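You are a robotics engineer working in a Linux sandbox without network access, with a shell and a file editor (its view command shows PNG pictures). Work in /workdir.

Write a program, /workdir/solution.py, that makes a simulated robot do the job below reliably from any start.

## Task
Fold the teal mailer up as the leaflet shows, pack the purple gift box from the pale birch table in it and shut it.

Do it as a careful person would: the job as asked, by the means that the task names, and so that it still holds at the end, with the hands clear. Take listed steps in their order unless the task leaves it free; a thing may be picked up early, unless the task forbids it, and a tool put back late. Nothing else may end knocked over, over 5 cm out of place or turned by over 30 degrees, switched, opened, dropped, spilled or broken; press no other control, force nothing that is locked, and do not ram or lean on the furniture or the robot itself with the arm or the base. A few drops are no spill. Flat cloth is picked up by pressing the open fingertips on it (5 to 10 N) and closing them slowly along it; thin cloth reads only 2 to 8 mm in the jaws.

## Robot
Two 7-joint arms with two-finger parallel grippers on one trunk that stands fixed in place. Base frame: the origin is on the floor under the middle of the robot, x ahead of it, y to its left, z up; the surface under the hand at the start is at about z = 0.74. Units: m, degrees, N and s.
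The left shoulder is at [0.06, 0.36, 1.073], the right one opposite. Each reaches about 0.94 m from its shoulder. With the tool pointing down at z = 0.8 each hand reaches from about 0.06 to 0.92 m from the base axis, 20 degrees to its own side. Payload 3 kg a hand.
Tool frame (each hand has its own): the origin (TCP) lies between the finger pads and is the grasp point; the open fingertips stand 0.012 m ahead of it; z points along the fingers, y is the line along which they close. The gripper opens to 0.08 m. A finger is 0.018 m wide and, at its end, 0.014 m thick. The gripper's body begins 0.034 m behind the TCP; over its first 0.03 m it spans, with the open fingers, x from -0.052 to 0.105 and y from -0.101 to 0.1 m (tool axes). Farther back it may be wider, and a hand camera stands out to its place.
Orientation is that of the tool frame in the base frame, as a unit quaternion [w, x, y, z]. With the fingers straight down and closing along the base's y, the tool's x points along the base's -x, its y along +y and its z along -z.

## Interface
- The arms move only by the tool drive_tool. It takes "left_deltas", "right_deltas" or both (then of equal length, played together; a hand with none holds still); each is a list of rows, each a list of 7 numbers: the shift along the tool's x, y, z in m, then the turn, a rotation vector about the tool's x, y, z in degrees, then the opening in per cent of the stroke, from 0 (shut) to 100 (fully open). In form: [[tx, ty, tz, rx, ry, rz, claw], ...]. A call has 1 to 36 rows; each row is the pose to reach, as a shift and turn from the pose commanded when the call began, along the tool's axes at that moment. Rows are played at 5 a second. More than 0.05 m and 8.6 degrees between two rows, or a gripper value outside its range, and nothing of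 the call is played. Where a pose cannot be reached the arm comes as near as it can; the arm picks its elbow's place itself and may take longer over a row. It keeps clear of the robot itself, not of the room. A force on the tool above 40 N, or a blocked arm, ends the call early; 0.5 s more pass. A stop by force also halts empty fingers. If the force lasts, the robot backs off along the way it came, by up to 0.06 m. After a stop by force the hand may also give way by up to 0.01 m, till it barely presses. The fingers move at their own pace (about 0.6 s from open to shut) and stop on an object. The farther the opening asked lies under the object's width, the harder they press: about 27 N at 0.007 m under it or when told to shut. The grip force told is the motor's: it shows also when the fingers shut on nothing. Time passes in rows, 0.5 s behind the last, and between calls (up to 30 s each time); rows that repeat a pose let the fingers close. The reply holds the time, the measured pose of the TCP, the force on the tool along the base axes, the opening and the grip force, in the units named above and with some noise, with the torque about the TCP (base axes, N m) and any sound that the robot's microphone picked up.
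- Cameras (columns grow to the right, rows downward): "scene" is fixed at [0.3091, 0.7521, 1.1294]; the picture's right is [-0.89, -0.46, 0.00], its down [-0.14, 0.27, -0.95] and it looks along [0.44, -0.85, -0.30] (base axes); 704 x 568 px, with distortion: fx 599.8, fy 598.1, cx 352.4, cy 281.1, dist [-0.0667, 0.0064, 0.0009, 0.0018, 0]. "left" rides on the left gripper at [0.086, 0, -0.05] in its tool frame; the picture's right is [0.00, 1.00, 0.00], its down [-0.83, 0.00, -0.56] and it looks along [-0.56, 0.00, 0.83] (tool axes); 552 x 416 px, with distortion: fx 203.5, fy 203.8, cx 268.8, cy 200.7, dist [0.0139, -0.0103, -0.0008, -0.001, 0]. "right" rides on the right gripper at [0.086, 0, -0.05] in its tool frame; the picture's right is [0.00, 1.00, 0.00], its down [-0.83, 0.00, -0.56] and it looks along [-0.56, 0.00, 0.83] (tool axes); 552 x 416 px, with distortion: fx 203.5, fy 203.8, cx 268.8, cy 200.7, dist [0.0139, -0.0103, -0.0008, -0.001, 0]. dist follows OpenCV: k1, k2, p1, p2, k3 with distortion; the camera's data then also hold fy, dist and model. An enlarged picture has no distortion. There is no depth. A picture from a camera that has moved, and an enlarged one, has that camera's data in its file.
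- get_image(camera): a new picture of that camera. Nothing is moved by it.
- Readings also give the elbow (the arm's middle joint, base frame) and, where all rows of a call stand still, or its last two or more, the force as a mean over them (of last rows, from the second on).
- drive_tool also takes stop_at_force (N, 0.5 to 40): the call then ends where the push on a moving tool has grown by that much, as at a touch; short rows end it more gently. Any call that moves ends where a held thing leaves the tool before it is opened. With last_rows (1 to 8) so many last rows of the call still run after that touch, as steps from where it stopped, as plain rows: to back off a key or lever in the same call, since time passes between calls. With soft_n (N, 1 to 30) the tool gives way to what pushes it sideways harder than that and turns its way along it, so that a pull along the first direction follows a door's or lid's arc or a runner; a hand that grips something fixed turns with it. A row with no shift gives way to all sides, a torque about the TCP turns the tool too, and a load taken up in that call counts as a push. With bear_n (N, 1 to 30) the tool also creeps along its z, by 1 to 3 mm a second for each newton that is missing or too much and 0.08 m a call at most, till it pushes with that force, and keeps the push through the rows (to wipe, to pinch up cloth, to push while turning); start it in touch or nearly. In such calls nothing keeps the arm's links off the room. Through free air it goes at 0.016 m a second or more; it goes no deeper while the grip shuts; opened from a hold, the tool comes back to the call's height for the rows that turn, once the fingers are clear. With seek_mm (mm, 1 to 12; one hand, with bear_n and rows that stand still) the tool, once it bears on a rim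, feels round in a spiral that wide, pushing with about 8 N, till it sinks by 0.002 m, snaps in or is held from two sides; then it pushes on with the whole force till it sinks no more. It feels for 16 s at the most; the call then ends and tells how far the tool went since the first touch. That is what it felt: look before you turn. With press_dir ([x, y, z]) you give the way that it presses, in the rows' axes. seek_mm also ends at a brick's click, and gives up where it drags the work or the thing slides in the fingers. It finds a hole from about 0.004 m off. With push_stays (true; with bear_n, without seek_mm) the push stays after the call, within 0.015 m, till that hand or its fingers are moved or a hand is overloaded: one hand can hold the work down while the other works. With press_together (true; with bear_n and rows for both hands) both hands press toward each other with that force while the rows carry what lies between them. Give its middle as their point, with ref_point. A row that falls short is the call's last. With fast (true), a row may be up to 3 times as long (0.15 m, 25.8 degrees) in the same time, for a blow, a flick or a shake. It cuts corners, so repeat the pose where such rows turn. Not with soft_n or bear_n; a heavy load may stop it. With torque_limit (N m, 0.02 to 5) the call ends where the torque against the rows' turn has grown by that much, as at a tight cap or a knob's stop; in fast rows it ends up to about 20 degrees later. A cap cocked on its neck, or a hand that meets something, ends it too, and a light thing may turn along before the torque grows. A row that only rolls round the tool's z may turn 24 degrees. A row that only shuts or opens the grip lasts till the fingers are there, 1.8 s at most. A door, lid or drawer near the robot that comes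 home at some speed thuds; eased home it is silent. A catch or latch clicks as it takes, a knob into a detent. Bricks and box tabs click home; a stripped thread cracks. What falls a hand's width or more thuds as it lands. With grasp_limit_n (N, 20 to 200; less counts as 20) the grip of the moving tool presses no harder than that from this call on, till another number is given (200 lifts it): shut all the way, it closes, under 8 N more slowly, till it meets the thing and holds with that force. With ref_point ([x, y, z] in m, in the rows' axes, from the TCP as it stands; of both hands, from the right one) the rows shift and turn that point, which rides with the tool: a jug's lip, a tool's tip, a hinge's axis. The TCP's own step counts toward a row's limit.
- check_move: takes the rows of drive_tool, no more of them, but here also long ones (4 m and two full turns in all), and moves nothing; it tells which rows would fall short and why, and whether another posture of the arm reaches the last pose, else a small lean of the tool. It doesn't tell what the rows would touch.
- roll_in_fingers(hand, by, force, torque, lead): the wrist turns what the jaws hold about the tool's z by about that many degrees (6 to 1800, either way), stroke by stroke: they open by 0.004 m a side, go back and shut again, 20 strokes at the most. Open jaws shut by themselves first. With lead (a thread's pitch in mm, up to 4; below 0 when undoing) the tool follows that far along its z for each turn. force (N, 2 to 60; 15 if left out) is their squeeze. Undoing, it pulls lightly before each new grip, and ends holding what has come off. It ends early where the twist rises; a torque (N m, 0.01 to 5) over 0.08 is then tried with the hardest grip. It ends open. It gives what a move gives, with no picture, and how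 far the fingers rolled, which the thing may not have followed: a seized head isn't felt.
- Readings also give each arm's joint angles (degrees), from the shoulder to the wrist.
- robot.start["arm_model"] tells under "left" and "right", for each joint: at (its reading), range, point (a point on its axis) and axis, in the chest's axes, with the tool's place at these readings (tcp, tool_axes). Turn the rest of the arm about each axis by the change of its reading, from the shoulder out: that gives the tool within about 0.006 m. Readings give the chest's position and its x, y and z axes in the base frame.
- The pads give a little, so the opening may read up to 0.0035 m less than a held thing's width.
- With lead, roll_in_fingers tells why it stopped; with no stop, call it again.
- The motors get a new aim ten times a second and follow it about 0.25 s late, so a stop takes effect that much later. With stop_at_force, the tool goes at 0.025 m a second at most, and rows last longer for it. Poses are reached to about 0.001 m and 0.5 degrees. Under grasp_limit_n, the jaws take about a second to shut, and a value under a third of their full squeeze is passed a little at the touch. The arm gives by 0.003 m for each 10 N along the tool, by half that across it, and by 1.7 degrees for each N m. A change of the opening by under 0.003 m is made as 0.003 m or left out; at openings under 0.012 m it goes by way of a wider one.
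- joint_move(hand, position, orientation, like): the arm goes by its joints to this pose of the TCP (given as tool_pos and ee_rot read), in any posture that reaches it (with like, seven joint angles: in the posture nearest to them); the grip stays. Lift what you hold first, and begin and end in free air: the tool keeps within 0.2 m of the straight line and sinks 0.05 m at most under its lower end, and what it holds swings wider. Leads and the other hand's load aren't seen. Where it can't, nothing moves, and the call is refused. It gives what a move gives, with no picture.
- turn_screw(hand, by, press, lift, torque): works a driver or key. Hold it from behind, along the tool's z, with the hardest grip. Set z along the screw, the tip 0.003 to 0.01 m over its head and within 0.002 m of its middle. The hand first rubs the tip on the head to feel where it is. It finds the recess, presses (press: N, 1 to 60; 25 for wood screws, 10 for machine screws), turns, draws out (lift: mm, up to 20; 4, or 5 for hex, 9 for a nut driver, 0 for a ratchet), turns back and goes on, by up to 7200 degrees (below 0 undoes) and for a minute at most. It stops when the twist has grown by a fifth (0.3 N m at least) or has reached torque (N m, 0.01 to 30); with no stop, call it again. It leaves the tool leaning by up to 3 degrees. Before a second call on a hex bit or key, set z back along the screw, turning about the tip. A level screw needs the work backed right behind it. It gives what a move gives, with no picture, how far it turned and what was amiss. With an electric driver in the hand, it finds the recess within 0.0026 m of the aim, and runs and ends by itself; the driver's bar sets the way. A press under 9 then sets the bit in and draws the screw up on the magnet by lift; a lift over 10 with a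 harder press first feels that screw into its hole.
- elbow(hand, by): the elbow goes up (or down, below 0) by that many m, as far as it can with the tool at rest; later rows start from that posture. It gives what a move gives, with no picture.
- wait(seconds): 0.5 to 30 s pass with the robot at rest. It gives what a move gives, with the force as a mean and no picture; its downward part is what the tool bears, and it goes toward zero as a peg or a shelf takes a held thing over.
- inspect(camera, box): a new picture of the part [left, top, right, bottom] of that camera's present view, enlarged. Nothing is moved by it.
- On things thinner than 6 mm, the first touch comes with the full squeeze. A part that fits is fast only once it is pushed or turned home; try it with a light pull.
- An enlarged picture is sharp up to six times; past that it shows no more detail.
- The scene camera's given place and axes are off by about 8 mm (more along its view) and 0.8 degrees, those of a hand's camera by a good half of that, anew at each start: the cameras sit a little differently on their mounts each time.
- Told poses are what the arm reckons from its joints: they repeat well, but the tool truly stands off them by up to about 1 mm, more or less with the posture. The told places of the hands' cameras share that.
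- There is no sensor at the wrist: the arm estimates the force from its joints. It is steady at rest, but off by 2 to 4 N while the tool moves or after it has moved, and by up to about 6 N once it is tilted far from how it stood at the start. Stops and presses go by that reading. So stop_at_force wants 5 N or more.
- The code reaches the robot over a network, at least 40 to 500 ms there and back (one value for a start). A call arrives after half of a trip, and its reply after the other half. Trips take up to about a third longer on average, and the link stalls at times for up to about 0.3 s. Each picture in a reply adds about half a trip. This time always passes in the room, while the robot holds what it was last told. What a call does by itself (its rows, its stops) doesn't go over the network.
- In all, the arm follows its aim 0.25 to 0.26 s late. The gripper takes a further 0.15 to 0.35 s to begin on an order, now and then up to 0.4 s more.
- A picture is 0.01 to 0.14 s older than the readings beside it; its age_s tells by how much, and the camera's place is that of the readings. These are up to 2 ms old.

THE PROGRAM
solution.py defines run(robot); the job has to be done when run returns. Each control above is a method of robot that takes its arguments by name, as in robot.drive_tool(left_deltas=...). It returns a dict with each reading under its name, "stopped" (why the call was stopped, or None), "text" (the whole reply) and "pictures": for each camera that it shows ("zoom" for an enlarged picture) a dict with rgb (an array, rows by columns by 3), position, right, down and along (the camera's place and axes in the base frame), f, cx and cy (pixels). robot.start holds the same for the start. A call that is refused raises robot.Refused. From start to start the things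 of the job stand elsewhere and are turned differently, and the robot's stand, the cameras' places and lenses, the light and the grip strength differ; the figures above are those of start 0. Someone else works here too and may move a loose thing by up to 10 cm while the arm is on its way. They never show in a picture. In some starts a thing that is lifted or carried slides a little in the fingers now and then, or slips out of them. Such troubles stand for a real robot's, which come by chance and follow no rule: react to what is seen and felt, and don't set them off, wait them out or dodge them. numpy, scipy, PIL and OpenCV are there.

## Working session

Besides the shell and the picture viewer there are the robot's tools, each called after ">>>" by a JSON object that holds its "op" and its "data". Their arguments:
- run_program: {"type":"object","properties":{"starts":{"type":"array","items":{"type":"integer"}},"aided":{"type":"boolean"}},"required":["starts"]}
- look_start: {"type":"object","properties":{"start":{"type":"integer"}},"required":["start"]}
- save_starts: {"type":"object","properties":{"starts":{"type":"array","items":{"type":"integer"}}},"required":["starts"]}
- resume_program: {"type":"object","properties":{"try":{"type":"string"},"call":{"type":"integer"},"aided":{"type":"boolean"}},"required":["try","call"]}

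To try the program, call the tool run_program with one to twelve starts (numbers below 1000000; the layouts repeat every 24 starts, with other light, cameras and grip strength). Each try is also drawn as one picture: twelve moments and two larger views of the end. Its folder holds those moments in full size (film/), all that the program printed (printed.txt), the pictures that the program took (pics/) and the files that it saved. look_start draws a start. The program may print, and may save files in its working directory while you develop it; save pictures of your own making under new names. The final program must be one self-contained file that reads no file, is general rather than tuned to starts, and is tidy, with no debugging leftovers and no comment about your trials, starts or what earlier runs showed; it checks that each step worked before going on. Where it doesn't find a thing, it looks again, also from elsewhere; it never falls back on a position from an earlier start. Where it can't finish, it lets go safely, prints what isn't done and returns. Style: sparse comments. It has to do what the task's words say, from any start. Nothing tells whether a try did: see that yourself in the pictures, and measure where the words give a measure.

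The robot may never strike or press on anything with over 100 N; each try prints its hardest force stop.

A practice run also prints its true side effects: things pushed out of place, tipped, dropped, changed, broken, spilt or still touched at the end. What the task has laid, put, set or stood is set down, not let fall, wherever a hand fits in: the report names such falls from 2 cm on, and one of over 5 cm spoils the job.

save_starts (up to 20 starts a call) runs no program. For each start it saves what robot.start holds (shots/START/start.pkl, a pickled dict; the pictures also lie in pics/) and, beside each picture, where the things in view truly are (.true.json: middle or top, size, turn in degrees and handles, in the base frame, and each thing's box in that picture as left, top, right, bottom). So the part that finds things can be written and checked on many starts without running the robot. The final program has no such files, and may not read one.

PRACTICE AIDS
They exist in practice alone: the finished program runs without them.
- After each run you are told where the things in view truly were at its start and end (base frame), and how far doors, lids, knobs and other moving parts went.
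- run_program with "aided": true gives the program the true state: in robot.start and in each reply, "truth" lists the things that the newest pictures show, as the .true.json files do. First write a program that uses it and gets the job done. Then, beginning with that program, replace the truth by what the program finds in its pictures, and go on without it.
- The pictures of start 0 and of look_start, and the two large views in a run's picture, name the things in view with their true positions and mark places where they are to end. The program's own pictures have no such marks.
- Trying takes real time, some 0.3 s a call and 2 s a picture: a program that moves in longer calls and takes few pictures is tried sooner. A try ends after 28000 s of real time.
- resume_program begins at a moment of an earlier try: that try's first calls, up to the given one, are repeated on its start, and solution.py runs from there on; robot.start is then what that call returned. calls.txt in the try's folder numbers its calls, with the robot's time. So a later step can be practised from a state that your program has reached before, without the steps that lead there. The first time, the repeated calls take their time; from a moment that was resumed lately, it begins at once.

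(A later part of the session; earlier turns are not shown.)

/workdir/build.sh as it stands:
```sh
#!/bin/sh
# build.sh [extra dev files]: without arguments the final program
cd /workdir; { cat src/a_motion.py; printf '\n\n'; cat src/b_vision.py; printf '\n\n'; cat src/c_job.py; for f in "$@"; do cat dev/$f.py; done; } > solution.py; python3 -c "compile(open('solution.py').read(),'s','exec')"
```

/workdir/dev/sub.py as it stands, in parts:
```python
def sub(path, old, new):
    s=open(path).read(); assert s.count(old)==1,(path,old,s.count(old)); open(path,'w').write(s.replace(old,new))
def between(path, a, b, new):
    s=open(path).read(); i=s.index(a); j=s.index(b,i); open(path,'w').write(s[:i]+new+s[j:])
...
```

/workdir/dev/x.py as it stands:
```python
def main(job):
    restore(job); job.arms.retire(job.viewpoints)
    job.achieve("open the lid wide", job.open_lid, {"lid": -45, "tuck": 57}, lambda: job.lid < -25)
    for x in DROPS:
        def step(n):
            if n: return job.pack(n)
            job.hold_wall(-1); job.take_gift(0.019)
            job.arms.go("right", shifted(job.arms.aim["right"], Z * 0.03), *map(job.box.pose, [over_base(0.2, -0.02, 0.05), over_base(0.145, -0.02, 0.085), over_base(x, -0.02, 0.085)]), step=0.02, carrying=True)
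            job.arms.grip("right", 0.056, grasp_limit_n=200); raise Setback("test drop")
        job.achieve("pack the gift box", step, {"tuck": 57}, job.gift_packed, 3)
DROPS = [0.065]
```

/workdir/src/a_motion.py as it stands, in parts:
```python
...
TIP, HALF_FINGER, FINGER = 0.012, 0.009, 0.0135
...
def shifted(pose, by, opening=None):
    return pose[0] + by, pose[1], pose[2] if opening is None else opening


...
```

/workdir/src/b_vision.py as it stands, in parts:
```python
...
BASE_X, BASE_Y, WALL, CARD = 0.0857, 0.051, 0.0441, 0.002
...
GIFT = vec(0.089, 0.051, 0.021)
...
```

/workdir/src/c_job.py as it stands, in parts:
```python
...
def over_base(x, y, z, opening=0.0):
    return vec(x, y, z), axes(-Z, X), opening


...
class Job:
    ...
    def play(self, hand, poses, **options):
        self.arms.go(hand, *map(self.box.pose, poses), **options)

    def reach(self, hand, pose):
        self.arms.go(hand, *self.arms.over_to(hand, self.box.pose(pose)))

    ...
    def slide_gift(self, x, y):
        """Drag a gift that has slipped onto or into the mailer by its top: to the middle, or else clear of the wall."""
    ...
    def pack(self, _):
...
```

```bash
cd /workdir && sed -n 305,445p src/c_job.py
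```

```text
    # Moving things about

    def stroke(self, contacts, middle, shift, spin, depth=0.003):
        """Drag what lies under the fingertips; each hand's contact is a point and the tool's axes."""
        def at(hand, t, height):
            point, tool = contacts[hand]
            return standing(middle + shift * t + turn(Z * spin * t) @ (point - middle) + Z * height, tool)

        self.arms.move({hand: self.arms.over_to(hand, at(hand, 0, 0.004)) for hand in contacts})
        self.arms.move({hand: [at(hand, 0, -depth)] for hand in contacts}, step=0.002)
        count = int((norm(shift) + 0.003 * abs(spin)) / 0.008) + 1
        self.arms.move({hand: [at(hand, t, -depth) for t in np.arange(1, count + 1) / count] for hand in contacts})

    def drag_tracks(self, hand, middle, shift, spin):
        """The points on the blank that a hand can follow over the table, as their start, middle and end, each with a tool."""
        for spot in DRAG_SPOTS:
            track = np.array([middle + shift * t + turn(Z * spin * t) @ (self.box.point(spot) - middle) for t in (0, 0.5, 1)])
            tools = [tool for tool in DRAG_TOOLS[hand] if all(within_reach(hand, standing(point, tool)) for point in track)]
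            if tools and self.station.local(track)[:, 0].min() > 0.02:
                yield track, tools[0]

    def drag_contacts(self, middle, shift, spin):
        """Where the hands press for a stroke: far apart, or with one hand alone if there is no turn to make."""
        tracks = {hand: list(self.drag_tracks(hand, middle, shift, spin)) for hand in HANDS.values()}
        pairs = [{"left": (left[0], left_tool), "right": (right[0], right_tool)} for left, left_tool in tracks["left"]
                 for right, right_tool in tracks["right"] if (left - right)[:, 1].min() > 0.17]
        if pairs or spin:
            return max(pairs, key=lambda p: norm(p["left"][0] - p["right"][0]) - norm(p["left"][0] + p["right"][0] - 2 * middle), default=None)
        spot, hand, tool = min(((track[0], hand, tool) for hand in tracks for track, tool in tracks[hand]),
                               key=lambda one: norm(one[0] - middle - shift * 0.4), default=[None] * 3)
        return hand and {hand: (spot, tool)}

    def drag_blank(self, goal):
        """One stroke towards the goal; large turns are made well on the table. Returns the place that it should lead to."""
        middle, spin = self.box.point(BLANK_MIDDLE), wrap(goal.yaw - self.box.yaw)
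        shift = goal.point(BLANK_MIDDLE) - middle
        if abs(spin) > 20:
            shift += goal.axes[:, 0] * 0.07
            spin *= norm(shift) < 0.05
        shift, spin = shift * min(1.12, 0.1 / norm(shift)), np.clip(spin * 1.2, -42, 42)
        for shift, spin in ((shift, spin), (shift * 0.6, spin * 0.6), (shift * 0.35, spin * 0.35), (shift, 0), (shift * 0.5, 0)):
            contacts = self.drag_contacts(middle, shift, spin)
            if contacts:
                self.stroke(contacts, middle, shift, spin)
                yaw = self.box.yaw + 0.83 * spin
                return dict(zip(PLACE, (*(middle + 0.88 * shift - turn(Z * yaw) @ BLANK_MIDDLE)[:2], yaw)))
        raise Unfinished("the blank is out of reach")

    def is_at(self, goal, tolerance=0.005):
        return abs(wrap(goal.yaw - self.box.yaw)) < 2.5 and norm(goal.local(self.box.origin) * vec(1, 0.4, 0)) < tolerance

    def place_blank(self, tolerance):
        """Bring the blank to the edge, so that a finger can get under the overhanging ends of its flaps."""
        goal = self.station.child(0.025, 0, 0)
        if not self.is_at(goal, tolerance):
            self.achieve("bring the blank to the table's edge", lambda _: self.drag_blank(goal), {}, lambda: self.is_at(goal, tolerance), 20)

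    def carry(self, depth, yaw):
        """Move the mailer by its front wall."""
        goal = self.station.child(depth, 0, yaw)
        grip = vec(0.03, -0.052, 0.027), axes(-Z, -X), 0.036

        def step(_):
            self.reach("left", grip)
            self.arms.grip("left", 0)
            lifted = shifted(grip, Z * 0.002, 0)
            self.arms.go("left", self.box.pose(lifted), goal.pose(lifted), goal.pose(shifted(grip, 0, 0)), step=0.015, twist=6, carrying=True)
            self.arms.grip("left", grip[2])

        if not self.is_at(goal):
            place = (*goal.origin[:2], self.box.yaw + wrap(goal.yaw - self.box.yaw))
            self.achieve("move the mailer", step, dict(zip(PLACE, place)), lambda: self.is_at(goal))

    def gift_grasp(self, gift, height, opening):
        along = gift.axes[:, 0] * np.sign(gift.axes[:, 0] @ vec(-0.3, -1, 0))
        return gift.origin + Z * height, axes(-Z, along), opening

    def drag_gift(self, gift):
        """Draw a gift that lies too far off towards the right arm, by the near part of its top."""
        contacts = []
        for hand in reversed(HANDS.values()):
            near = (SHOULDERS[hand] - gift.origin) * (X + Y)
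            top = gift.point(np.clip(gift.local(gift.origin + near * 0.03), 0.012 - GIFT / 2, GIFT / 2 - 0.012) * (X + Y) + Z * GIFT[2])
            contacts += [(max(stretch(hand, standing(top, leaning(near, lean))), 0.69), hand, top, leaning(near, lean)) for lean in (20, 32)]
        _, hand, top, tool = min(contacts, key=lambda contact: contact[0])
        way = (SHOULDERS["right"] - gift.origin) * vec(1, 0.5, 0)
        self.stroke({hand: (top, tool)}, top, way / norm(way) * 0.07, 0, 0.002)

    def take_gift(self, height):
        """Grip the gift across its width; it is looked at again from just above, as it may have been moved.

        Returns how far from its middle it is held, where something else leaves no room for a finger.
        """
        hovering = False
        for attempt in range(8):
            if not self.gift:
                self.look_for_gift(self.overview(*OVERVIEWS[attempt % 3]))
                hovering = False
                continue
            gift = frame_of(self.gift)
            grasp = self.gift_grasp(gift, height, 0.07)
            if not within_reach("right", grasp):
                self.drag_gift(gift)
                self.gift = None
                continue
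            hover = shifted(grasp, Z * (0.065 - height))
            self.arms.go("right", *([hover] * 2 if hovering else self.arms.over_to("right", hover)))
            self.look_for_gift([self.view("right")])
            hovering = True
            if self.gift and norm(frame_of(self.gift).origin - gift.origin) < 0.008 and abs(wrap(self.gift["yaw"] - gift.yaw, 180)) < 8:
                break
        else:
            raise Unfinished("the gift box was not found")
        spots = [frame_of(self.gift).child(along, 0, 0) for along in (0, -0.01, 0.01, -0.02, 0.02)]
        spot = max(spots, key=lambda frame: min(0.025, *(self.room(frame.point(Y * side * 0.042)) for side in HANDS)))
        grasp, self.gift = self.gift_grasp(spot, height, 0.07), None
        self.arms.go("right", shifted(grasp, Z * 0.025), grasp, step=0.01, stop_at_force=10)
        self.arms.grip("right", 0, grasp_limit_n=20)
        if not self.holds_gift():
            raise Setback("the gift box is not in the fingers")
        return (spot.origin - spots[0].origin) @ grasp[1][:, 0]

    def set_gift_down(self, pose, opening):
        try:
            self.arms.go("right", pose, step=0.005, stop_at_force=12, carrying=True)
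        except Setback:
            if self.arms.aim["right"][0][2] > pose[0][2] + 0.012:
                raise
        self.arms.grip("right", opening, grasp_limit_n=200)

    def park_gift(self, _):
        goal = self.gift_grasp(self.parking, 0.017, 0)
        goal = shifted(goal, goal[1][:, 0] * self.take_gift(0.017))
        self.arms.go("right", shifted(self.arms.aim["right"], Z * 0.03), shifted(goal, Z * 0.03), step=0.02, carrying=True)
        self.set_gift_down(goal, 0.07)
        self.arms.go("right", shifted(goal, Z * 0.05, 0.078))
        self.look_for_gift([self.view("right")])

    def gift_parked(self):
        return bool(self.gift) and norm(frame_of(self.gift).origin - self.parking.origin) < 0.03
```

```bash
cd /workdir && cat src/b_vision.py; ls; ls -d */ | head -5; ls tries 2>/dev/null | tail -8
```

```text
# The blank: each panel has its parent, a point and the direction of its crease, and its flat outline.
BASE_X, BASE_Y, WALL, CARD = 0.0857, 0.051, 0.0441, 0.002
LID_HINGE = vec(0, 0.0516, 0.0445)
LID_LENGTH, LID_X, WING, TUCK = 0.0995, 0.078, 0.035, 0.038
GIFT = vec(0.089, 0.051, 0.021)
UPRIGHT = 81


def mirrored(half):
    return half + [(-x, y) for x, y in half[::-1] if x]


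def strip(start, end, start_width, end_width):
    return [(start, -start_width), (end, -end_width), (end, end_width), (start, start_width)]


def blank_panels():
    ear = [(0.0835, 0.0945), (0.1055, 0.093), (0.131, 0.078), (0.131, 0.0577), (0.1267, 0.0537), (0.0835, 0.0537)]
    wing = [(0.078, 0.0965), (0.087, 0.1), (0.095, 0.107), (0.102, 0.117), (0.113, 0.138), (0.113, 0.177), (0.078, 0.189)]
    notch = [(0.011 * cos(a), -0.096 + 0.011 * sin(a)) for a in (0, 45, 90)]
    corner = [(0.0488 + 0.024 * cos(a), 0.208 + 0.024 * sin(a)) for a in (0, 22.5, 45, 67.5, 90)]
    panels = {
        "base": (None, (0, 0), X, strip(-BASE_X, BASE_X, BASE_Y, BASE_Y)),
        "front": ("base", (0, -BASE_Y), -X, mirrored([(0.0845, -BASE_Y), (0.0845, -0.096)] + notch)),
        "back": ("base", (0, BASE_Y), X, mirrored([(0.0845, BASE_Y), (0.0845, 0.0945)])),
        "lid": ("back", (0, 0.0945), X, mirrored([(LID_X, 0.0945), (LID_X, 0.194)])),
        "tuck": ("lid", (0, 0.194), X, mirrored([(0.0728, 0.194)] + corner)),
    }
    for side, name in HANDS.items():
        for part, parent, crease, outline in (
            ("front ear", "front", 0.0835, [(x, -y) for x, y in ear]),
            ("back ear", "back", 0.0835, ear),
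            ("wing", "lid", LID_X, wing),
            ("outer", "base", BASE_X, strip(BASE_X, 0.1298, 0.052, 0.052)),
            ("top", name + " outer", 0.1298, strip(0.1298, 0.1345, 0.05, 0.049)),
            ("inner", name + " top", 0.1345, strip(0.1345, 0.1776, 0.049, 0.046)),
        ):
            panels[f"{name} {part}"] = parent, (side * crease, 0), -side * Y, [(side * x, y) for x, y in outline]
    return {name: (parent, vec(*point, CARD / 2), axis, np.c_[outline, np.full(len(outline), CARD / 2)])
            for name, (parent, point, axis, outline) in panels.items()}


PANELS = blank_panels()
CREASES = [name for name in PANELS if name != "base"]
PLACE = ["x", "y", "yaw"]
MOUNT = {hand: [f"{hand} camera {i}" for i in range(6)] for hand in HANDS.values()}


def frame_of(state):
    return Frame(*(state[key] for key in PLACE))


def rodrigues(vector):
    return cv2.Rodrigues(np.radians(vector))[0]


def mailer_faces(state):
    """Each panel's outline and its half thickness, as a vector along its normal."""
    frame = frame_of(state)
    placed, faces = {None: (frame.axes, frame.origin)}, []
    for name, (parent, point, axis, outline) in PANELS.items():
        spin, shift = placed[parent]
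        fold = rodrigues(axis * state.get(name, 0.0))
        spin, shift = placed[name] = spin @ fold, shift + spin @ (point - fold @ point)
        faces.append((outline @ spin.T + shift, spin[:, 2] * CARD / 2))
    return faces


def gift_faces(state):
    foot = vec((-1, -1, 0), (1, -1, 0), (1, 1, 0), (-1, 1, 0)) * GIFT / 2
    low = frame_of(state).point(foot) + Z * state.get("lift", 0.0)
    high = low + Z * GIFT[2]
    return [(high, 0 * Z)] + [(np.array([low[i - 1], low[i], high[i], high[i - 1]]), 0 * Z) for i in range(4)]


def corners_of(faces):
    return np.vstack([corners for corners, _ in faces])


def hand_parts(opening):
    """Corner points of the fingers and of the gripper's body, in the tool frame."""
    sections = ((0.012, -0.002, 0.017, 0.014), (0.014, -0.002, 0.03, -0.025), (0.014, 0, 0.05, -0.04))
    finger = vec(*[(x * half, opening / 2 + y, z) for half, *ys, z in sections for x in (-1, 1) for y in ys])
    return finger, finger * vec(1, -1, 1), vec(*[(x, y, z) for x, z in ((-0.02, -0.03), (0.02, -0.06)) for y in (-0.2, 0.2)])


def tealness(rgb):
    red, green, blue = np.moveaxis(rgb, -1, 0)
    return (0.5 * (green + blue) - red) / (0.5 * (green + blue) + red + 16) - 0.06


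def purpleness(rgb):
    red, green, blue = np.moveaxis(rgb, -1, 0)
    return (np.minimum(red, blue) - green) / (np.minimum(red, blue) + green + 16) - 0.03


def mailerness(rgb):
    """Teal, leaving open what lies behind the gift."""
    return np.where(purpleness(rgb) > 0, np.nan, tealness(rgb))


def birchness(rgb):
    return np.where(tealness(rgb) < -0.04, 1.3 * rgb[..., 1] - rgb[..., 2], np.nan)


def sample(image, pixels):
    pixels = np.float32(pixels)
    return cv2.remap(image, pixels[..., 0], pixels[..., 1], cv2.INTER_LINEAR, borderValue=[np.nan] * 3)


class View:
    """A hand camera's picture. A state may hold corrections to the camera's mount, in the tool's axes."""

    def __init__(self, picture, hand, pose):
        self.rgb = cv2.GaussianBlur(np.float32(picture["rgb"]), (0, 0), 0.7)
        self.hand, self.tcp, self.tool = hand, pose[0], pose[1]
        self.centre = vec(*picture["position"])
        self.axes = vec(picture["right"], picture["down"], picture["along"])
        self.focal = vec(picture["f"], picture.get("fy", picture["f"]))
        self.middle = vec(picture["cx"], picture["cy"])
        self.lens = picture.get("dist", np.zeros(5))
        self.size = vec(*self.rgb.shape[1::-1])
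        for part in hand_parts(pose[2]):
            hidden = cv2.convexHull(np.int32(self.project(self.tcp + part @ self.tool.T, {})))
            cv2.fillConvexPoly(self.rgb, hidden, [np.nan] * 3)

    def camera(self, state):
        error = vec(*(state.get(key, 0.0) for key in MOUNT[self.hand]))
        return self.centre + self.tool @ error[:3], self.axes @ rodrigues(self.tool @ error[3:]).T

    def project(self, points, state):
        centre, looking = self.camera(state)
        seen = (points - centre) @ looking.T
        x, y = np.moveaxis(np.clip(seen[..., :2] / np.maximum(seen[..., 2:], 1e-3), -1.7, 1.7), -1, 0)
        k1, k2, p1, p2, k3 = self.lens
        r2 = np.minimum(x * x + y * y, 3)
        radial = 1 + r2 * (k1 + r2 * (k2 + r2 * k3))
        bent = np.stack([x * radial + 2 * p1 * x * y + p2 * (r2 + 2 * x * x),
                         y * radial + 2 * p2 * x * y + p1 * (r2 + 2 * y * y)], -1)
        return bent * self.focal + self.middle

    def outlines(self, faces, state):
        """The faces' corners on the side that the camera sees."""
        return [corners + half * np.sign(half @ (self.centre - corners[0])) for corners, half in faces]

    def paint(self, faces, state, scale=1.0):
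        canvas = np.zeros(np.int32(self.size[::-1] * scale), np.uint8)
        outlines = self.outlines(faces, state)
        pixels = np.int32(((self.project(np.vstack(outlines), state) + 0.5) * scale - 0.5) * 16)
        for polygon in np.split(pixels, np.cumsum([len(o) for o in outlines[:-1]])):
            cv2.fillPoly(canvas, [polygon], 1, shift=4)
        return canvas


class Tracker:
    """Fits the outline of a thing to the pixels of its colour in some views."""

    COARSE = 0.25

    def __init__(self, faces, colour, views):
        self.faces, self.views = faces, views
        self.scores = [np.float32(colour(view.rgb)) for view in views]
        self.signs = [cv2.resize(np.nan_to_num(np.sign(score)), tuple(np.int32(view.size * self.COARSE)), interpolation=cv2.INTER_AREA)
                      for score, view in zip(self.scores, views)]

    def overlap(self, state):
        faces = self.faces(state)
        return sum(float((view.paint(faces, state, self.COARSE) * signs).sum()) for view, signs in zip(self.views, self.signs))

    def cover(self, state):
        """The share of the thing's area that has its colour, apart from lettering."""
        faces = self.faces(state)
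        seen = np.concatenate([cv2.morphologyEx(signs, cv2.MORPH_CLOSE, np.ones((5, 5)))[view.paint(faces, state, self.COARSE) > 0]
                               for view, signs in zip(self.views, self.signs)])
        return (seen > 0).sum() / max(np.count_nonzero(seen), 1)

    def search(self, state, steps):
        """Climb towards the best overlap, one value at a time, with shrinking steps."""
        best = self.overlap(state)
        for scale in (1, 1, 0.5, 0.25):
            for key, step in steps.items():
                for trial in [{**state, key: state[key] + step * scale * n} for n in (-1, 1, -2, 2)]:
                    score = self.overlap(trial)
                    if score > best + 1:
                        best, state = score, trial
        return state

    def _edges(self, view, score, state, reach):
        """Points on the outline, with the way out of it and how far that way the colour ends."""
        faces = self.faces(state)
        outlines = view.outlines(faces, state)
        corners = np.vstack(outlines)
        pixels = view.project(corners, state)
        first, mixes, normals = 0, [], []
        for outline in outlines:
            index = first + np.arange(len(outline))
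            first += len(outline)
            sense = np.sign(cv2.contourArea(np.float32(pixels[index]), True))
            for a, b in zip(index, np.roll(index, -1)):
                along = pixels[b] - pixels[a]
                count = int(norm(corners[b] - corners[a]) / 0.004) if norm(along) > 5 else 0
                for t in (np.arange(count) + 0.5) / max(count, 1):
                    mixes.append((a, b, t))
                    normals.append(sense * vec(along[1], -along[0]) / norm(along))
        (a, b, t), normals = np.array(mixes).T, np.array(normals)
        blend = np.zeros((len(t), len(corners)))
        blend[np.arange(len(t)), np.int32(a)], blend[np.arange(len(t)), np.int32(b)] = 1 - t, t
        points = blend @ corners
        pixels = view.project(points, state)
        metre = view.focal[0] / np.maximum((points - view.centre) @ view.axes[2], 0.02)

        def across(image, offsets):
            return sample(image, pixels[:, None] + normals[:, None] * (offsets * metre[:, None])[..., None])

        canvas = np.float32(view.paint(faces, state))
        rim = (across(canvas, vec(0.0025, 0.004, 0.006)) < 0.5).all(1) & (across(canvas, vec(-0.002, -0.004)) > 0.5).all(1)
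        # Card that is seen edge-on shows its brown flutes.
        edge_on = [(c, half) for c, half in faces if abs(half @ (c[0] - view.centre)) < 0.08 * norm(half) * norm(c[0] - view.centre)]
        if edge_on:
            rim &= across(cv2.dilate(np.float32(view.paint(edge_on, state)), np.ones((9, 9))), vec(0))[:, 0] < 0.5
        offsets = np.linspace(-reach, reach, 41)
        values = across(score, offsets)
        rim &= np.isfinite(values).all(1)
        inside, outside = values[:, :-1], values[:, 1:]
        with np.errstate(invalid="ignore", divide="ignore"):
            ends = np.where((inside > 0) & (outside <= 0), offsets[:-1] + inside / (inside - outside) * reach / 20, np.inf)
        gaps = ends[np.arange(len(ends)), np.abs(ends).argmin(1)]
        found = rim & np.isfinite(gaps)
        targets = pixels[found] + normals[found] * (gaps * metre)[found, None]
        return blend[found], normals[found] / metre[found, None], targets

    def refine(self, state, spreads):
        """Least squares on the outline; the spreads tell which values may change, and by about how much."""
        keys, spread = list(spreads), vec(*spreads.values())
        change = np.zeros(len(keys))

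        def changed(by):
            return {**state, **{key: state.get(key, 0.0) + value for key, value in zip(keys, by * spread)}}

        for reach in (0.012, 0.008, 0.005, 0.003, 0.003):
            edges = [self._edges(view, score, changed(change), reach) for view, score in zip(self.views, self.scores)]

            def misses(by):
                trial = changed(by)
                faces = self.faces(trial)
                return np.concatenate([
                    ((view.project(blend @ np.vstack(view.outlines(faces, trial)), trial) - targets) * normals).sum(1)
                    for view, (blend, normals, targets) in zip(self.views, edges)]) / 0.002

            miss = misses(change)
            slope = np.column_stack([(misses(change + 0.01 * unit) - miss) / 0.01 for unit in np.eye(len(keys))])
            step = np.zeros(len(keys))
            for _ in range(5):
                weight = 1 / (1 + ((miss + slope @ step) * 0.002 / (reach / 4)) ** 2)
                step = -np.linalg.solve(slope.T * weight @ slope + np.eye(len(keys)), slope.T * weight @ miss + change)
            change = change + step
        return changed(change)


def locked_creases(state):
    """The creases that an upright side wall holds at right angles."""
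    locked = [hand for hand in HANDS.values() if state[hand + " outer"] > UPRIGHT]
    return [f"{hand} {part}" for hand in locked for part in ("top", "inner", "front ear", "back ear")] + ["front", "back"] * bool(locked)


def loose_creases(state, changed):
    """The creases that can be seen and may have moved."""
    fast = locked_creases(state) + ["front", "back"] * any(state[hand + " outer"] > 20 for hand in HANDS.values())
    return [crease for crease in CREASES if (crease in changed or crease == "lid" and state["back"] > 20) and crease not in fast]


def ear_angle(tracker, state, ear):
    """A folded ear stands in front of teal card and hardly shows in the outline, but its cut edge is a thin line."""
    lines = [cv2.GaussianBlur(cv2.morphologyEx(np.float32(score > 0), cv2.MORPH_BLACKHAT, np.ones((9, 9))), (0, 0), 1.5) for score in tracker.scores]

    def strength(angle):
        corners = mailer_faces({**state, ear: angle})[list(PANELS).index(ear)][0]
        points = np.vstack([np.linspace(*corners[:2], 8)[3:], np.linspace(*corners[1:3], 10)])
        return np.nansum([sample(image, view.project(points, state)[None]) for view, image in zip(tracker.views, lines)]) / len(points)

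    angle = max(np.arange(30.0, 121, 3), key=strength)
    return angle if strength(angle) > 0.35 else state[ear]


def fit_mailer(views, guesses, changed):
    """The state that fits best, starting from some guesses, and how well it fits."""
    tracker = Tracker(mailer_faces, mailerness, views)
    found = [tracker.search(guess, {"x": 0.006, "y": 0.006, "yaw": 3, **dict.fromkeys(loose_creases(guess, changed), 8)}) for guess in guesses]
    best = max(({**state, **dict.fromkeys(locked_creases(state), 89.0)} for state in found), key=tracker.overlap)
    loose, place = loose_creases(best, changed), {"x": 0.01, "y": 0.01, "yaw": 3}
    state = tracker.refine(best, {**place, **dict.fromkeys(loose, 6)})
    ears = {crease: ear_angle(tracker, state, crease) for crease in loose if "ear" in crease}
    if ears:
        state = tracker.refine({**state, **ears}, {**place, **{crease: 6 for crease in loose if crease not in ears}})
    return state, tracker.cover(state)


class Plan:
    """The table as seen from straight above, put together from some views."""

    CELL = 0.002
    XS, YS = np.arange(0.3, 1.05, CELL), np.arange(-0.65, 0.75, CELL)

    def __init__(self, views, state, height=0.0):
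        self.points = np.stack([*np.meshgrid(self.XS, self.YS, indexing="ij"), np.full((len(self.XS), len(self.YS)), TABLE + height)], -1)
        self.layers = np.array([sample(view.rgb, view.project(self.points, state)) for view in views])

    def share(self, test):
        """In which part of the views that show a place it passes a test."""
        with np.errstate(invalid="ignore"):
            return test(self.layers).sum(0) / np.maximum(np.isfinite(self.layers[..., 0]).sum(0), 1)

    def patches(self, mask, smallest):
        """The points of each connected patch, largest first."""
        count, labels, stats, _ = cv2.connectedComponentsWithStats(cv2.morphologyEx(np.uint8(mask), cv2.MORPH_CLOSE, np.ones((5, 5))))
        areas = stats[:, cv2.CC_STAT_AREA] * self.CELL ** 2
        return [self.points[labels == i] for i in sorted(range(1, count), key=lambda i: -areas[i]) if areas[i] > smallest]

    def near_edge(self, behind):
        """A frame on the table's near edge, with x pointing onto the table."""
        birch = birchness(self.layers)
        columns = np.abs(self.YS - 0.05) < 0.35
        rise = (birch[:, 4:] - birch[:, :-4])[:, self.XS[2:-2] < behind][:, :, columns]
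        rise = np.float32(np.nan_to_num(np.clip(rise, 0, 80)).mean(0))
        best = []
        for slope in np.arange(-0.15, 0.151, 0.005):
            rows = np.arange(len(rise))[:, None] + slope * self.YS[columns] / self.CELL
            score = np.nan_to_num(sample(rise, np.stack(np.broadcast_arrays(np.arange(rise.shape[1]), rows), -1))).mean(1)
            top = np.flatnonzero(score > 0.6 * score.max())
            top = top[np.abs(top - score.argmax()) < 4]
            best.append((score.max(), np.average(self.XS[2:][top], weights=score[top] + 1e-9), slope))
        strength, x, slope = max(best)
        return Frame(x, 0, -np.degrees(np.arctan(slope))) if strength > 10 else None

    def room(self, edge):
        """A function that tells how far a point is from other things and from the table's far and side edges."""
        depth, along, _ = np.moveaxis(edge.local(self.points), -1, 0)
        near = (np.abs(depth - 0.1) < 0.08) & (np.abs(along) < 0.3)
        clear = cv2.dilate(np.uint8(self.share(lambda rgb: np.fmax(tealness(rgb), purpleness(rgb)) > 0) > 0), np.ones((7, 7))) > 0
        clear |= depth < 0.02
        for rgb in self.layers:
            birch, tint = birchness(rgb), rgb / (rgb.sum(-1, keepdims=True) + 1)
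            usual = near & np.isfinite(birch)
            alike = np.linalg.norm(tint - np.median(tint[usual], 0), axis=-1) < 0.035
            clear |= alike & (birch > 0.62 * np.median(birch[usual])) | (rgb[..., 1] > 235) & (rgb[..., 2] > 160)
        clear = cv2.morphologyEx(np.uint8(clear), cv2.MORPH_CLOSE, np.ones((9, 9)))
        distance = cv2.distanceTransform(clear, cv2.DIST_L2, 5) * self.CELL
        return lambda point: distance[np.abs(self.XS - point[0]).argmin(), np.abs(self.YS - point[1]).argmin()]


build.sh
dev
mk.sh
pics
runs
shots
solution.py
src
start0
tmp
dev/
pics/
runs/
shots/
src/
```

```bash
cd /workdir && ls runs | tail -12 && ls runs/081* && tail -50 runs/081*/log.txt | cut -c1-260
```

```text
076_start11
076_start19
076_start20
076_start21
076_start22
076_start23
076_start8
077_start22
078_start22
079_start22
080_start22
081_start22
calls.txt
film
film.png
log.txt
obs01.pkl
obs02.pkl
obs03.pkl
obs04.pkl
obs05.pkl
obs06.pkl
obs07.pkl
obs08.pkl
pics
printed.txt
solution.py
#1 t=736.3 drive n=3 l p=[0.6206 0.2504 1.0404] F=[-1.0, -1.5, 0.4] w=0.0799 g=0.0 q=[-75  59  96 123 -55  59 -16] r p=[ 0.6212 -0.25    1.0399] F=[-0.3, 0.3, 0.5] w=0.0799 g=0.1 q=[-75  61  96 122 -56  60 -15] 
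#2 t=737.7 joint n=0 l p=[0.6214 0.2496 1.0395] F=[-1.0, -1.2, 0.5] w=0.0799 g=0.0 q=[-73  72 100 122 -66  68 -11] 
#3 t=738.9 joint n=0 r p=[ 0.621  -0.2499  1.0399] F=[-0.6, -0.2, -0.6] w=0.0799 g=0.0 q=[-73  72 100 122 -66  69 -11] 
== open the lid wide (call 3, t=738.9) STATE {'front': 89.0, 'back': 89.0, 'lid': -5.94916, 'tuck': 72.444, 'left front ear': 89.0, 'left back ear': 89.0, 'left wing': 102.62455, 'left outer': 88.33997, 'left top': 89.0, 'left inner': 89.0, 'right front ear': 
#4 t=742.5 drive n=14 l p=[0.6025 0.0815 0.8008] F=[-0.8, -1.1, 2.0] w=0.0 g=29.2 q=[-49  82  65 118 -96  26   2] 
#5 t=744.5 drive n=6 l p=[0.6027 0.0814 0.7967] F=[-3.8, -1.2, 17.3] w=0.0 g=29.3 q=[-49  82  64 118 -96  25   1] 
#6 t=748.4 drive n=15 r p=[ 0.5298 -0.0216  0.8179] F=[0.2, -1.4, -0.8] w=0.0 g=27.0 q=[-31  72  74 114 -79  68 -17] 
#7 t=753.8 drive n=23 r p=[ 0.6445 -0.0091  0.7585] F=[-2.2, 0.2, 0.3] w=0.0 g=26.5 q=[-18  81  67  88 -79  68 -30] 
#8 t=761.5 wait n=0 l p=[0.6029 0.0811 0.7965] F=[-2.2, -1.8, 17.8] w=0.0 g=29.7 q=[-49  82  64 117 -96  25   1] r p=[ 0.6445 -0.0097  0.7583] F=[-2.7, -0.2, -0.6] w=0.0 g=26.9 q=[-18  81  67  88 -79  68 -31] 
#9 t=766.1 drive n=19 r p=[ 0.5404 -0.021   0.8276] F=[-0.5, -0.7, -1.0] w=0.0 g=27.0 q=[-30  71  75 113 -78  69 -19] 
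#10 t=769.4 drive n=12 l p=[0.6208 0.2497 1.0401] F=[-1.3, -0.9, 0.7] w=0.0799 g=0.1 q=[-74  65  98 122 -60  64 -13] r p=[ 0.6208 -0.2507  1.0401] F=[-0.4, -1.1, 0.6] w=0.0799 g=0.0 q=[-73  71 100 122 -65  68 -11] 
   look obs01 0.94 true=(0.629,-0.011,-84.0) err=(1.2,-0.2,0.2) fro=90/89 lid=-47/-46 tuc=58/57 lbe=89/89 lw=104/103 lo=89/88 lt=89/89 li=90/89 rfe=89/89 rbe=89/89 rw=95/95 ro=89/90 rt=88/89 ri=91/89
== pack the gift box (call 14, t=769.4) STATE {'front': 89.0, 'back': 89.0, 'lid': -46.17891, 'tuck': 56.8973, 'left front ear': 89.0, 'left back ear': 89.0, 'left wing': 102.62455, 'left outer': 88.33997, 'left top': 89.0, 'left inner': 89.0, 'right front ear
#15 t=775.6 drive n=14 l p=[0.603  0.0808 0.8002] F=[-1.9, -1.4, 1.7] w=0.0 g=27.3 q=[-48  81  64 118 -96  25   3] 
#16 t=777.6 drive n=6 l p=[0.6034 0.0807 0.7968] F=[-2.8, -1.7, 20.4] w=0.0 g=27.4 q=[-48  82  64 117 -96  24   2] 
#17 t=781.2 drive n=14 r p=[ 0.65   -0.3698  0.805 ] F=[-1.3, -1.6, -0.8] w=0.07 g=0.2 q=[-67  78  76 111 -83  72 -48] 
   gift obs02 [  0.6507  -0.3658 270.1341] true {'x': 0.651, 'y': -0.367, 'yaw': -90.0, 'lift': -0.0004999999999999449}
#19 t=784.5 drive n=6 r p=[ 0.6502 -0.366   0.7588] F=[-0.2, -2.2, -1.2] w=0.07 g=0.0 q=[-64  81  71 110 -87  69 -47] 
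#20 t=787.7 drive n=6 r p=[ 0.65   -0.3662  0.7593] F=[0.6, -2.6, 1.7] w=0.05 g=18.0 q=[-65  80  71 110 -87  69 -47] 
#21 t=792.0 drive n=18 r p=[ 0.6169 -0.0783  0.8248] F=[0.2, -1.5, -2.0] w=0.05 g=18.1 q=[-35  80  78 104 -83  76 -29] 
#22 t=794.4 drive n=6 r p=[ 0.6169 -0.078   0.8251] F=[-0.7, -1.5, -0.9] w=0.056 g=0.0 q=[-35  80  78 104 -83  76 -29] 
#23 t=796.8 drive n=6 r p=[ 0.6166 -0.0781  0.8253] F=[0.0, -1.5, -1.0] w=0.068 g=0.1 q=[-35  80  78 104 -83  76 -29] 
#24 t=798.6 drive n=5 r p=[ 0.6168 -0.0782  0.8754] F=[-1.3, -1.9, -0.8] w=0.068 g=0.1 q=[-36  77  83 105 -79  80 -29] 
#25 t=800.4 drive n=5 l p=[0.5906 0.11   0.8277] F=[-1.3, -1.6, 1.8] w=0.0 g=27.0 q=[-55  78  67 124 -93  26   0] 
#26 t=803.4 drive n=10 l p=[0.6209 0.2496 1.0403] F=[-2.1, -1.6, 0.5] w=0.0799 g=0.2 q=[-74  64  98 122 -59  63 -14] r p=[ 0.6207 -0.2497  1.0398] F=[-0.5, -2.1, -2.3] w=0.0799 g=0.1 q=[-72  78 102 121 -70  74  -9] 
   look obs03 0.94 true=(0.629,-0.01,-83.0) err=(1.3,-0.7,-0.6) fro=90/89 bac=89/89 lid=-47/-46 tuc=58/57 lbe=89/89 lw=103/103 lo=89/88 lt=89/89 li=90/89 rfe=89/89 rbe=89/89 rw=95/95 ro=89/90 rt=88/89 ri=91/89
   gift obs04 [  0.6214  -0.087  281.2975] true {'x': 0.616, 'y': -0.066, 'yaw': -83.0, 'lift': 0.02750000000000008}
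#33 t=810.8 drive n=14 l p=[0.6025 0.0811 0.8004] F=[-1.8, -1.1, 1.6] w=0.0 g=29.6 q=[-48  79  63 118 -95  23   4] 
#34 t=812.8 drive n=6 l p=[0.6029 0.0806 0.7969] F=[-2.4, -2.6, 19.4] w=0.0 g=29.3 q=[-47  80  63 117 -95  22   3] 
#35 t=816.4 drive n=14 r p=[ 0.6169 -0.0524  0.8249] F=[-2.5, -1.0, 2.8] w=0.0 g=29.2 q=[-31  79  78 102 -82  76 -28] 
#36 t=818.7 drive n=11 r p=[ 0.6169 -0.052   0.7991] F=[-2.1, 0.5, -0.2] w=0.0 g=29.8 q=[-30  81  76 101 -84  74 -28] stopped in row 7 (right hand): the force on the tool changed by as much as was asked; the commanded pose now lies on the row's line, as far al
#37 t=822.1 drive n=13 l p=[0.6028 0.081  0.7959] F=[-2.5, -1.5, 21.1] w=0.0 g=29.5 q=[-47  79  62 117 -95  22   3] r p=[ 0.6307 -0.0117  0.7739] F=[0.3, -0.5, -0.3] w=0.0 g=29.4 q=[-22  84  73  92 -84  73 -28] 
#38 t=826.5 drive n=18 r p=[ 0.5407 -0.0213  0.8283] F=[-0.8, -1.5, -0.1] w=0.0 g=29.5 q=[-32  76  78 113 -82  74 -18] 
#39 t=829.7 drive n=12 l p=[0.6205 0.2506 1.039 ] F=[-1.6, -1.6, -0.1] w=0.0799 g=0.1 q=[-75  63  97 122 -58  62 -14] r p=[ 0.6212 -0.2516  1.0395] F=[0.3, -0.5, -0.3] w=0.0797 g=0.1 q=[-72  78 102 121 -70  74  -9] 
#40 t=831.0 joint n=0 l p=[0.6209 0.2497 1.04  ] F=[-1.0, -1.2, 0.8] w=0.0799 g=0.0 q=[-73  71 100 122 -65  69 -11] 
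#41 t=832.0 joint n=0 r p=[ 0.6211 -0.2505  1.0397] F=[-0.9, -1.8, -1.4] w=0.0797 g=0.0 q=[-72  75 101 121 -68  72 -10] 
   look obs05 0.94 true=(0.629,-0.011,-83.0) err=(1.7,-0.6,-0.5) fro=90/89 lid=-47/-46 tuc=58/57 lbe=89/89 lw=103/103 lo=89/88 lt=89/89 li=90/89 rfe=89/89 rbe=89/89 rw=95/95 ro=89/90 rt=88/89 ri=91/89
   gift obs06 [  0.6218  -0.0786 276.2438] true {'x': 0.616, 'y': -0.067, 'yaw': -83.0, 'lift': 0.02750000000000008}
#48 t=839.7 drive n=14 l p=[0.6031 0.0807 0.8004] F=[-2.2, -0.8, 0.9] w=0.0 g=26.0 q=[-49  82  65 118 -96  26   3] 
#49 t=841.7 drive n=6 l p=[0.6031 0.0801 0.797 ] F=[-2.7, -1.6, 19.3] w=0.0 g=27.0 q=[-49  82  64 117 -96  25   2] 
#50 t=845.2 drive n=14 r p=[ 0.6191 -0.0532  0.8249] F=[-2.0, -1.1, -1.1] w=0.0 g=29.5 q=[-30  77  76 101 -79  74 -29] 
#51 t=847.5 drive n=11 r p=[ 0.6188 -0.0528  0.7988] F=[-1.6, -1.7, -0.7] w=0.0 g=29.5 q=[-29  78  73 101 -80  71 -28] stopped in row 7 (right hand): the force on the tool changed by as much as was asked; the commanded pose now lies on the row's line, as far a
#52 t=850.9 drive n=13 l p=[0.6033 0.0795 0.7966] F=[-1.6, -4.0, 20.5] w=0.0 g=27.3 q=[-48  82  64 117 -96  25   2] r p=[ 0.63   -0.0117  0.7738] F=[-1.7, 0.0, -0.6] w=0.0 g=29.2 q=[-21  80  70  92 -81  70 -29] 
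#53 t=855.3 drive n=18 r p=[ 0.5415 -0.0225  0.8281] F=[-0.8, -1.7, -0.5] w=0.0 g=30.1 q=[-31  74  76 113 -80  72 -19] 
#54 t=859.2 drive n=12 l p=[0.6203 0.2497 1.0396] F=[-1.5, -2.4, -0.6] w=0.0796 g=0.0 q=[-74  65  98 122 -60  63 -13] r p=[ 0.6202 -0.2493  1.0404] F=[-0.2, -1.2, -0.6] w=0.0796 g=0.0 q=[-72  74 101 121 -68  71 -10] 
#55 t=860.4 joint n=0 l p=[0.6211 0.2495 1.0396] F=[-2.1, -1.3, 1.2] w=0.0796 g=0.1 q=[-73  72 100 122 -65  68 -11] 
#56 t=861.5 joint n=0 r p=[ 0.6209 -0.2496  1.0395] F=[0.5, -0.6, 0.5] w=0.0796 g=0.1 q=[-73  72 100 122 -66  69 -11] 
   look obs07 0.94 true=(0.63,-0.012,-83.0) err=(0.7,-0.3,-0.4) fro=90/89 lid=-47/-46 tuc=58/57 lbe=89/89 lw=103/103 lo=89/88 lt=89/89 li=90/89 rfe=89/89 rbe=89/89 rw=95/95 ro=89/90 rt=88/89 ri=91/89
   gift obs08 [ 0.6181 -0.0785 90.4825] true {'x': 0.616, 'y': -0.067, 'yaw': -83.0, 'lift': 0.02650000000000008}
```

View /workdir/runs/081_start22/film.png

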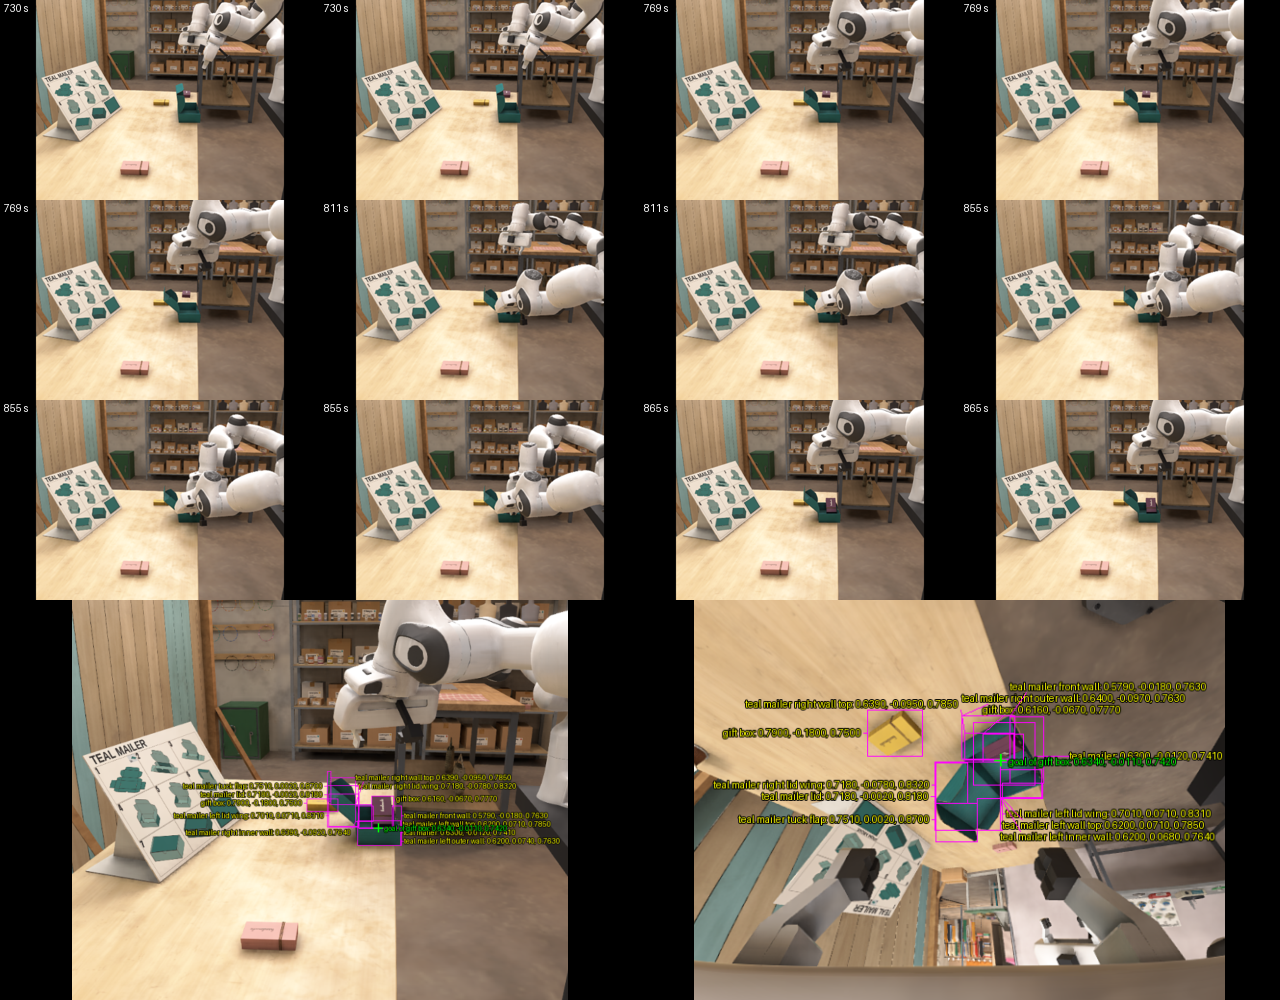

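```bash
cd /workdir && python3 - <<'EOF'
exec(open('/workdir/dev/sub.py').read())
between(C, "    def slide_gift(self, x, y):", "    def pack(self, _):", '''    def slide_gift(self, x, y):
        """Push a slipped gift off the wall that it may lean on, then drag it by its top: to the middle, or else clear of the wall."""
        over, top = WALL + TIP + 0.005, GIFT[2] + TIP
        inwards = (0.125, y, over), (0.069, y, over), (min(x, 0.03), y, top), (0, 0, top)
        outwards = (0.04, y, over), (0.098, y, over), (0.135, y, top - CARD), (0.17, y, top - CARD)
        way = [over_base(*place) for place in (inwards if x < BASE_X else outwards)]
        self.reach("right", shifted(way[0], Z * 0.025))
        self.play("right", way, step=0.004, stop_at_force=20)

''')
EOF
grep -n "def slide_gift" -A 22 src/c_job.py; cat dev/sub.py; ./build.sh tail res x
```

```text
594:    def slide_gift(self, x, y):
595-        """Push a slipped gift off the wall that it may lean on, then drag it by its top: to the middle, or else clear of the wall."""
596-        over, top = WALL + TIP + 0.005, GIFT[2] + TIP
597-        inwards = (0.125, y, over), (0.069, y, over), (min(x, 0.03), y, top), (0, 0, top)
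598-        outwards = (0.04, y, over), (0.098, y, over), (0.135, y, top - CARD), (0.17, y, top - CARD)
599-        way = [over_base(*place) for place in (inwards if x < BASE_X else outwards)]
600-        self.reach("right", shifted(way[0], Z * 0.025))
601-        self.play("right", way, step=0.004, stop_at_force=20)
602-
603-    def pack(self, _):
604-        self.hold_wall(-1)
605-        place = self.box.local(frame_of(self.gift or self.state).origin)[:2]
606-        if self.gift and (np.abs(place) < (0.14, 0.05)).all():
607-            self.slide_gift(*place)
608-        else:
609-            self.bring_gift()
610-        x, opening = self.box.local(self.arms.aim["right"][0])[0], self.arms.aim["right"][2]
611-        self.play("right", [over_base(x, y, z, opening) for y, z in ((0, 0.068), (-0.04, 0.08), (-0.09, 0.088))], step=0.008)
612-
613-    def gift_packed(self):
614-        """Whether the gift lies in the mailer and leaves room for the wings and the tuck flap."""
615-        self.look_for_gift(self.views())
616-        return bool(self.gift) and (np.abs(self.box.local(corners_of(gift_faces(self.gift)))) < (0.072, 0.043, 1)).all()
def sub(path, old, new):
    s=open(path).read(); assert s.count(old)==1,(path,old,s.count(old)); open(path,'w').write(s.replace(old,new))
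def between(path, a, b, new):
    s=open(path).read(); i=s.index(a); j=s.index(b,i); open(path,'w').write(s[:i]+new+s[j:])
A,B,C,T='/workdir/src/a_motion.py','/workdir/src/b_vision.py','/workdir/src/c_job.py','/workdir/dev/tail.py'
```

>>> {"op": "resume_program", "data": {"try": "076_start22", "call": 275, "aided": true}}

```text
start 22: the program ran to its end; ended at 840 s after 48 calls; force stops 0; side effects: none; picture: runs/082_start22/film.png
truly, at the start (base frame, m): teal mailer middle [0.719, 0.241, 0.741], turned -174.0 degrees; gift box middle [0.712, -0.061, 0.75], turned 170.0 degrees; teal mailer inside top [0.72, 0.237, 0.742], turned -174.0 degrees; gift box middle [0.79, -0.18, 0.75], turned 3.0 degrees; teal mailer right front ear middle [0.607, 0.301, 0.741], turned to -0.0 degrees (shut 90.0, open 0.0); teal mailer tuck flap middle [0.742, 0.028, 0.741], turned to -0.0 degrees (shut 90.0, open 0.0); teal mailer front wall middle [0.712, 0.313, 0.741], turned to 0.0 degrees (shut 90.0, open 0.0); teal mailer right outer wall middle [0.612, 0.229, 0.741], turned to -0.0 degrees (shut 90.0, open 0.0); teal mailer right wall top middle [0.588, 0.227, 0.741], turned to -0.0 degrees (shut 90.0, open 0.0); teal mailer right inner wall middle [0.564, 0.224, 0.741], turned to -0.0 degrees (shut 90.0, open 0.0); teal mailer right lid wing middle [0.642, 0.084, 0.741], turned to 0.0 degrees (shut 90.0, open 0.0); teal mailer lid middle [0.735, 0.097, 0.741], turned to -0.0 degrees (shut 90.0, open 0.0); teal mailer right back ear middle [0.622, 0.159, 0.741], turned to 0.0 degrees (shut 90.0, open 0.0); teal mailer left front ear middle [0.816, 0.323, 0.741], turned to -0.0 degrees (shut 90.0, open 0.0); teal mailer back wall middle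 [0.727, 0.168, 0.741], turned to -0.0 degrees (shut 90.0, open 0.0); gift box middle [0.79, 0.5, 0.75], turned 5.0 degrees
truly, at the end (base frame, m): teal mailer middle [0.63, -0.01, 0.741], turned -83.0 degrees; gift box middle [0.63, -0.013, 0.752], turned -83.0 degrees; teal mailer inside top [0.634, -0.01, 0.742], turned -83.0 degrees; teal mailer left lid wing middle [0.7, 0.073, 0.831], turned to 103.4 degrees (shut 90.0, open 0.0); teal mailer right lid wing middle [0.719, -0.076, 0.831], turned to 95.0 degrees (shut 90.0, open 0.0); teal mailer right wall top middle [0.64, -0.094, 0.785], turned to 87.8 degrees (shut 90.0, open 0.0); teal mailer left wall top middle [0.619, 0.073, 0.785], turned to 88.7 degrees (shut 90.0, open 0.0); teal mailer right outer wall middle [0.64, -0.096, 0.763], turned to 89.4 degrees (shut 90.0, open 0.0); teal mailer right front ear middle [0.611, -0.097, 0.761], turned to 89.4 degrees (shut 90.0, open 0.0); teal mailer right inner wall middle [0.64, -0.091, 0.764], turned to 91.2 degrees (shut 90.0, open 0.0); teal mailer tuck flap middle [0.752, 0.005, 0.87], turned to 58.1 degrees (shut 90.0, open 0.0); teal mailer left outer wall middle [0.619, 0.075, 0.763], turned to 89.4 degrees (shut 90.0, open 0.0); teal mailer left inner wall middle [0.62, 0.07, 0.764], turned to 90.3 degrees (shut 90.0, open 0.0); gift box middle [0.79, -0.18, 0.75], turned 3.0 degrees; teal mailer lid middle [0.718, 0.001, 0.818], turned to -47.6 degrees (shut 90.0, open 0.0); teal mailer front wall middle [0.579, -0.017, 0.763], turned to 90.0 degrees (shut 90.0, open 0.0)
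truly, parts that move: teal mailer right front ear turns from 90 (shut) to 0 (open) degrees: -0 at the start, -0 to 89.4 on the way, 89.4 at the end; teal mailer tuck flap turns from 90 (shut) to 0 (open) degrees: -0 at the start, -0 to 72.7 on the way, 58.1 at the end; teal mailer front wall turns from 90 (shut) to 0 (open) degrees: 0 at the start, 0 to 90 on the way, 90 at the end; teal mailer right outer wall turns from 90 (shut) to 0 (open) degrees: -0 at the start, -0 to 89.4 on the way, 89.4 at the end; teal mailer right wall top turns from 90 (shut) to 0 (open) degrees: -0 at the start, -0 to 87.9 on the way, 87.8 at the end; teal mailer right inner wall turns from 90 (shut) to 0 (open) degrees: -0 at the start, -0 to 91.2 on the way, 91.2 at the end; teal mailer right lid wing turns from 90 (shut) to 0 (open) degrees: 0 at the start, 0 to 98.2 on the way, 95 at the end; teal mailer lid turns from 90 (shut) to 0 (open) degrees: -0 at the start, -80.5 to -0 on the way, -47.6 at the end
Setback while trying to pack the gift box: test drop
Done 45 835.0
```

```bash
cd /workdir && sed -i 's/^DROPS = .*/DROPS = [0.088]/; s/job.gift_packed, 3)/job.gift_packed, 5)/' dev/x.py && sed -i 's/^DROPS = .*/    job.fold("shut the lid", job.close, {"lid": (90, 86), "tuck": (90,)}, FROM_SIDE)\nDROPS = [0.088]/' dev/x.py && cat dev/x.py | tail -5 && ./build.sh tail res x
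```

```text
            job.arms.go("right", shifted(job.arms.aim["right"], Z * 0.03), *map(job.box.pose, [over_base(0.2, -0.02, 0.05), over_base(0.145, -0.02, 0.085), over_base(x, -0.02, 0.085)]), step=0.02, carrying=True)
            job.arms.grip("right", 0.056, grasp_limit_n=200); raise Setback("test drop")
        job.achieve("pack the gift box", step, {"tuck": 57}, job.gift_packed, 5)
    job.fold("shut the lid", job.close, {"lid": (90, 86), "tuck": (90,)}, FROM_SIDE)
DROPS = [0.088]
```

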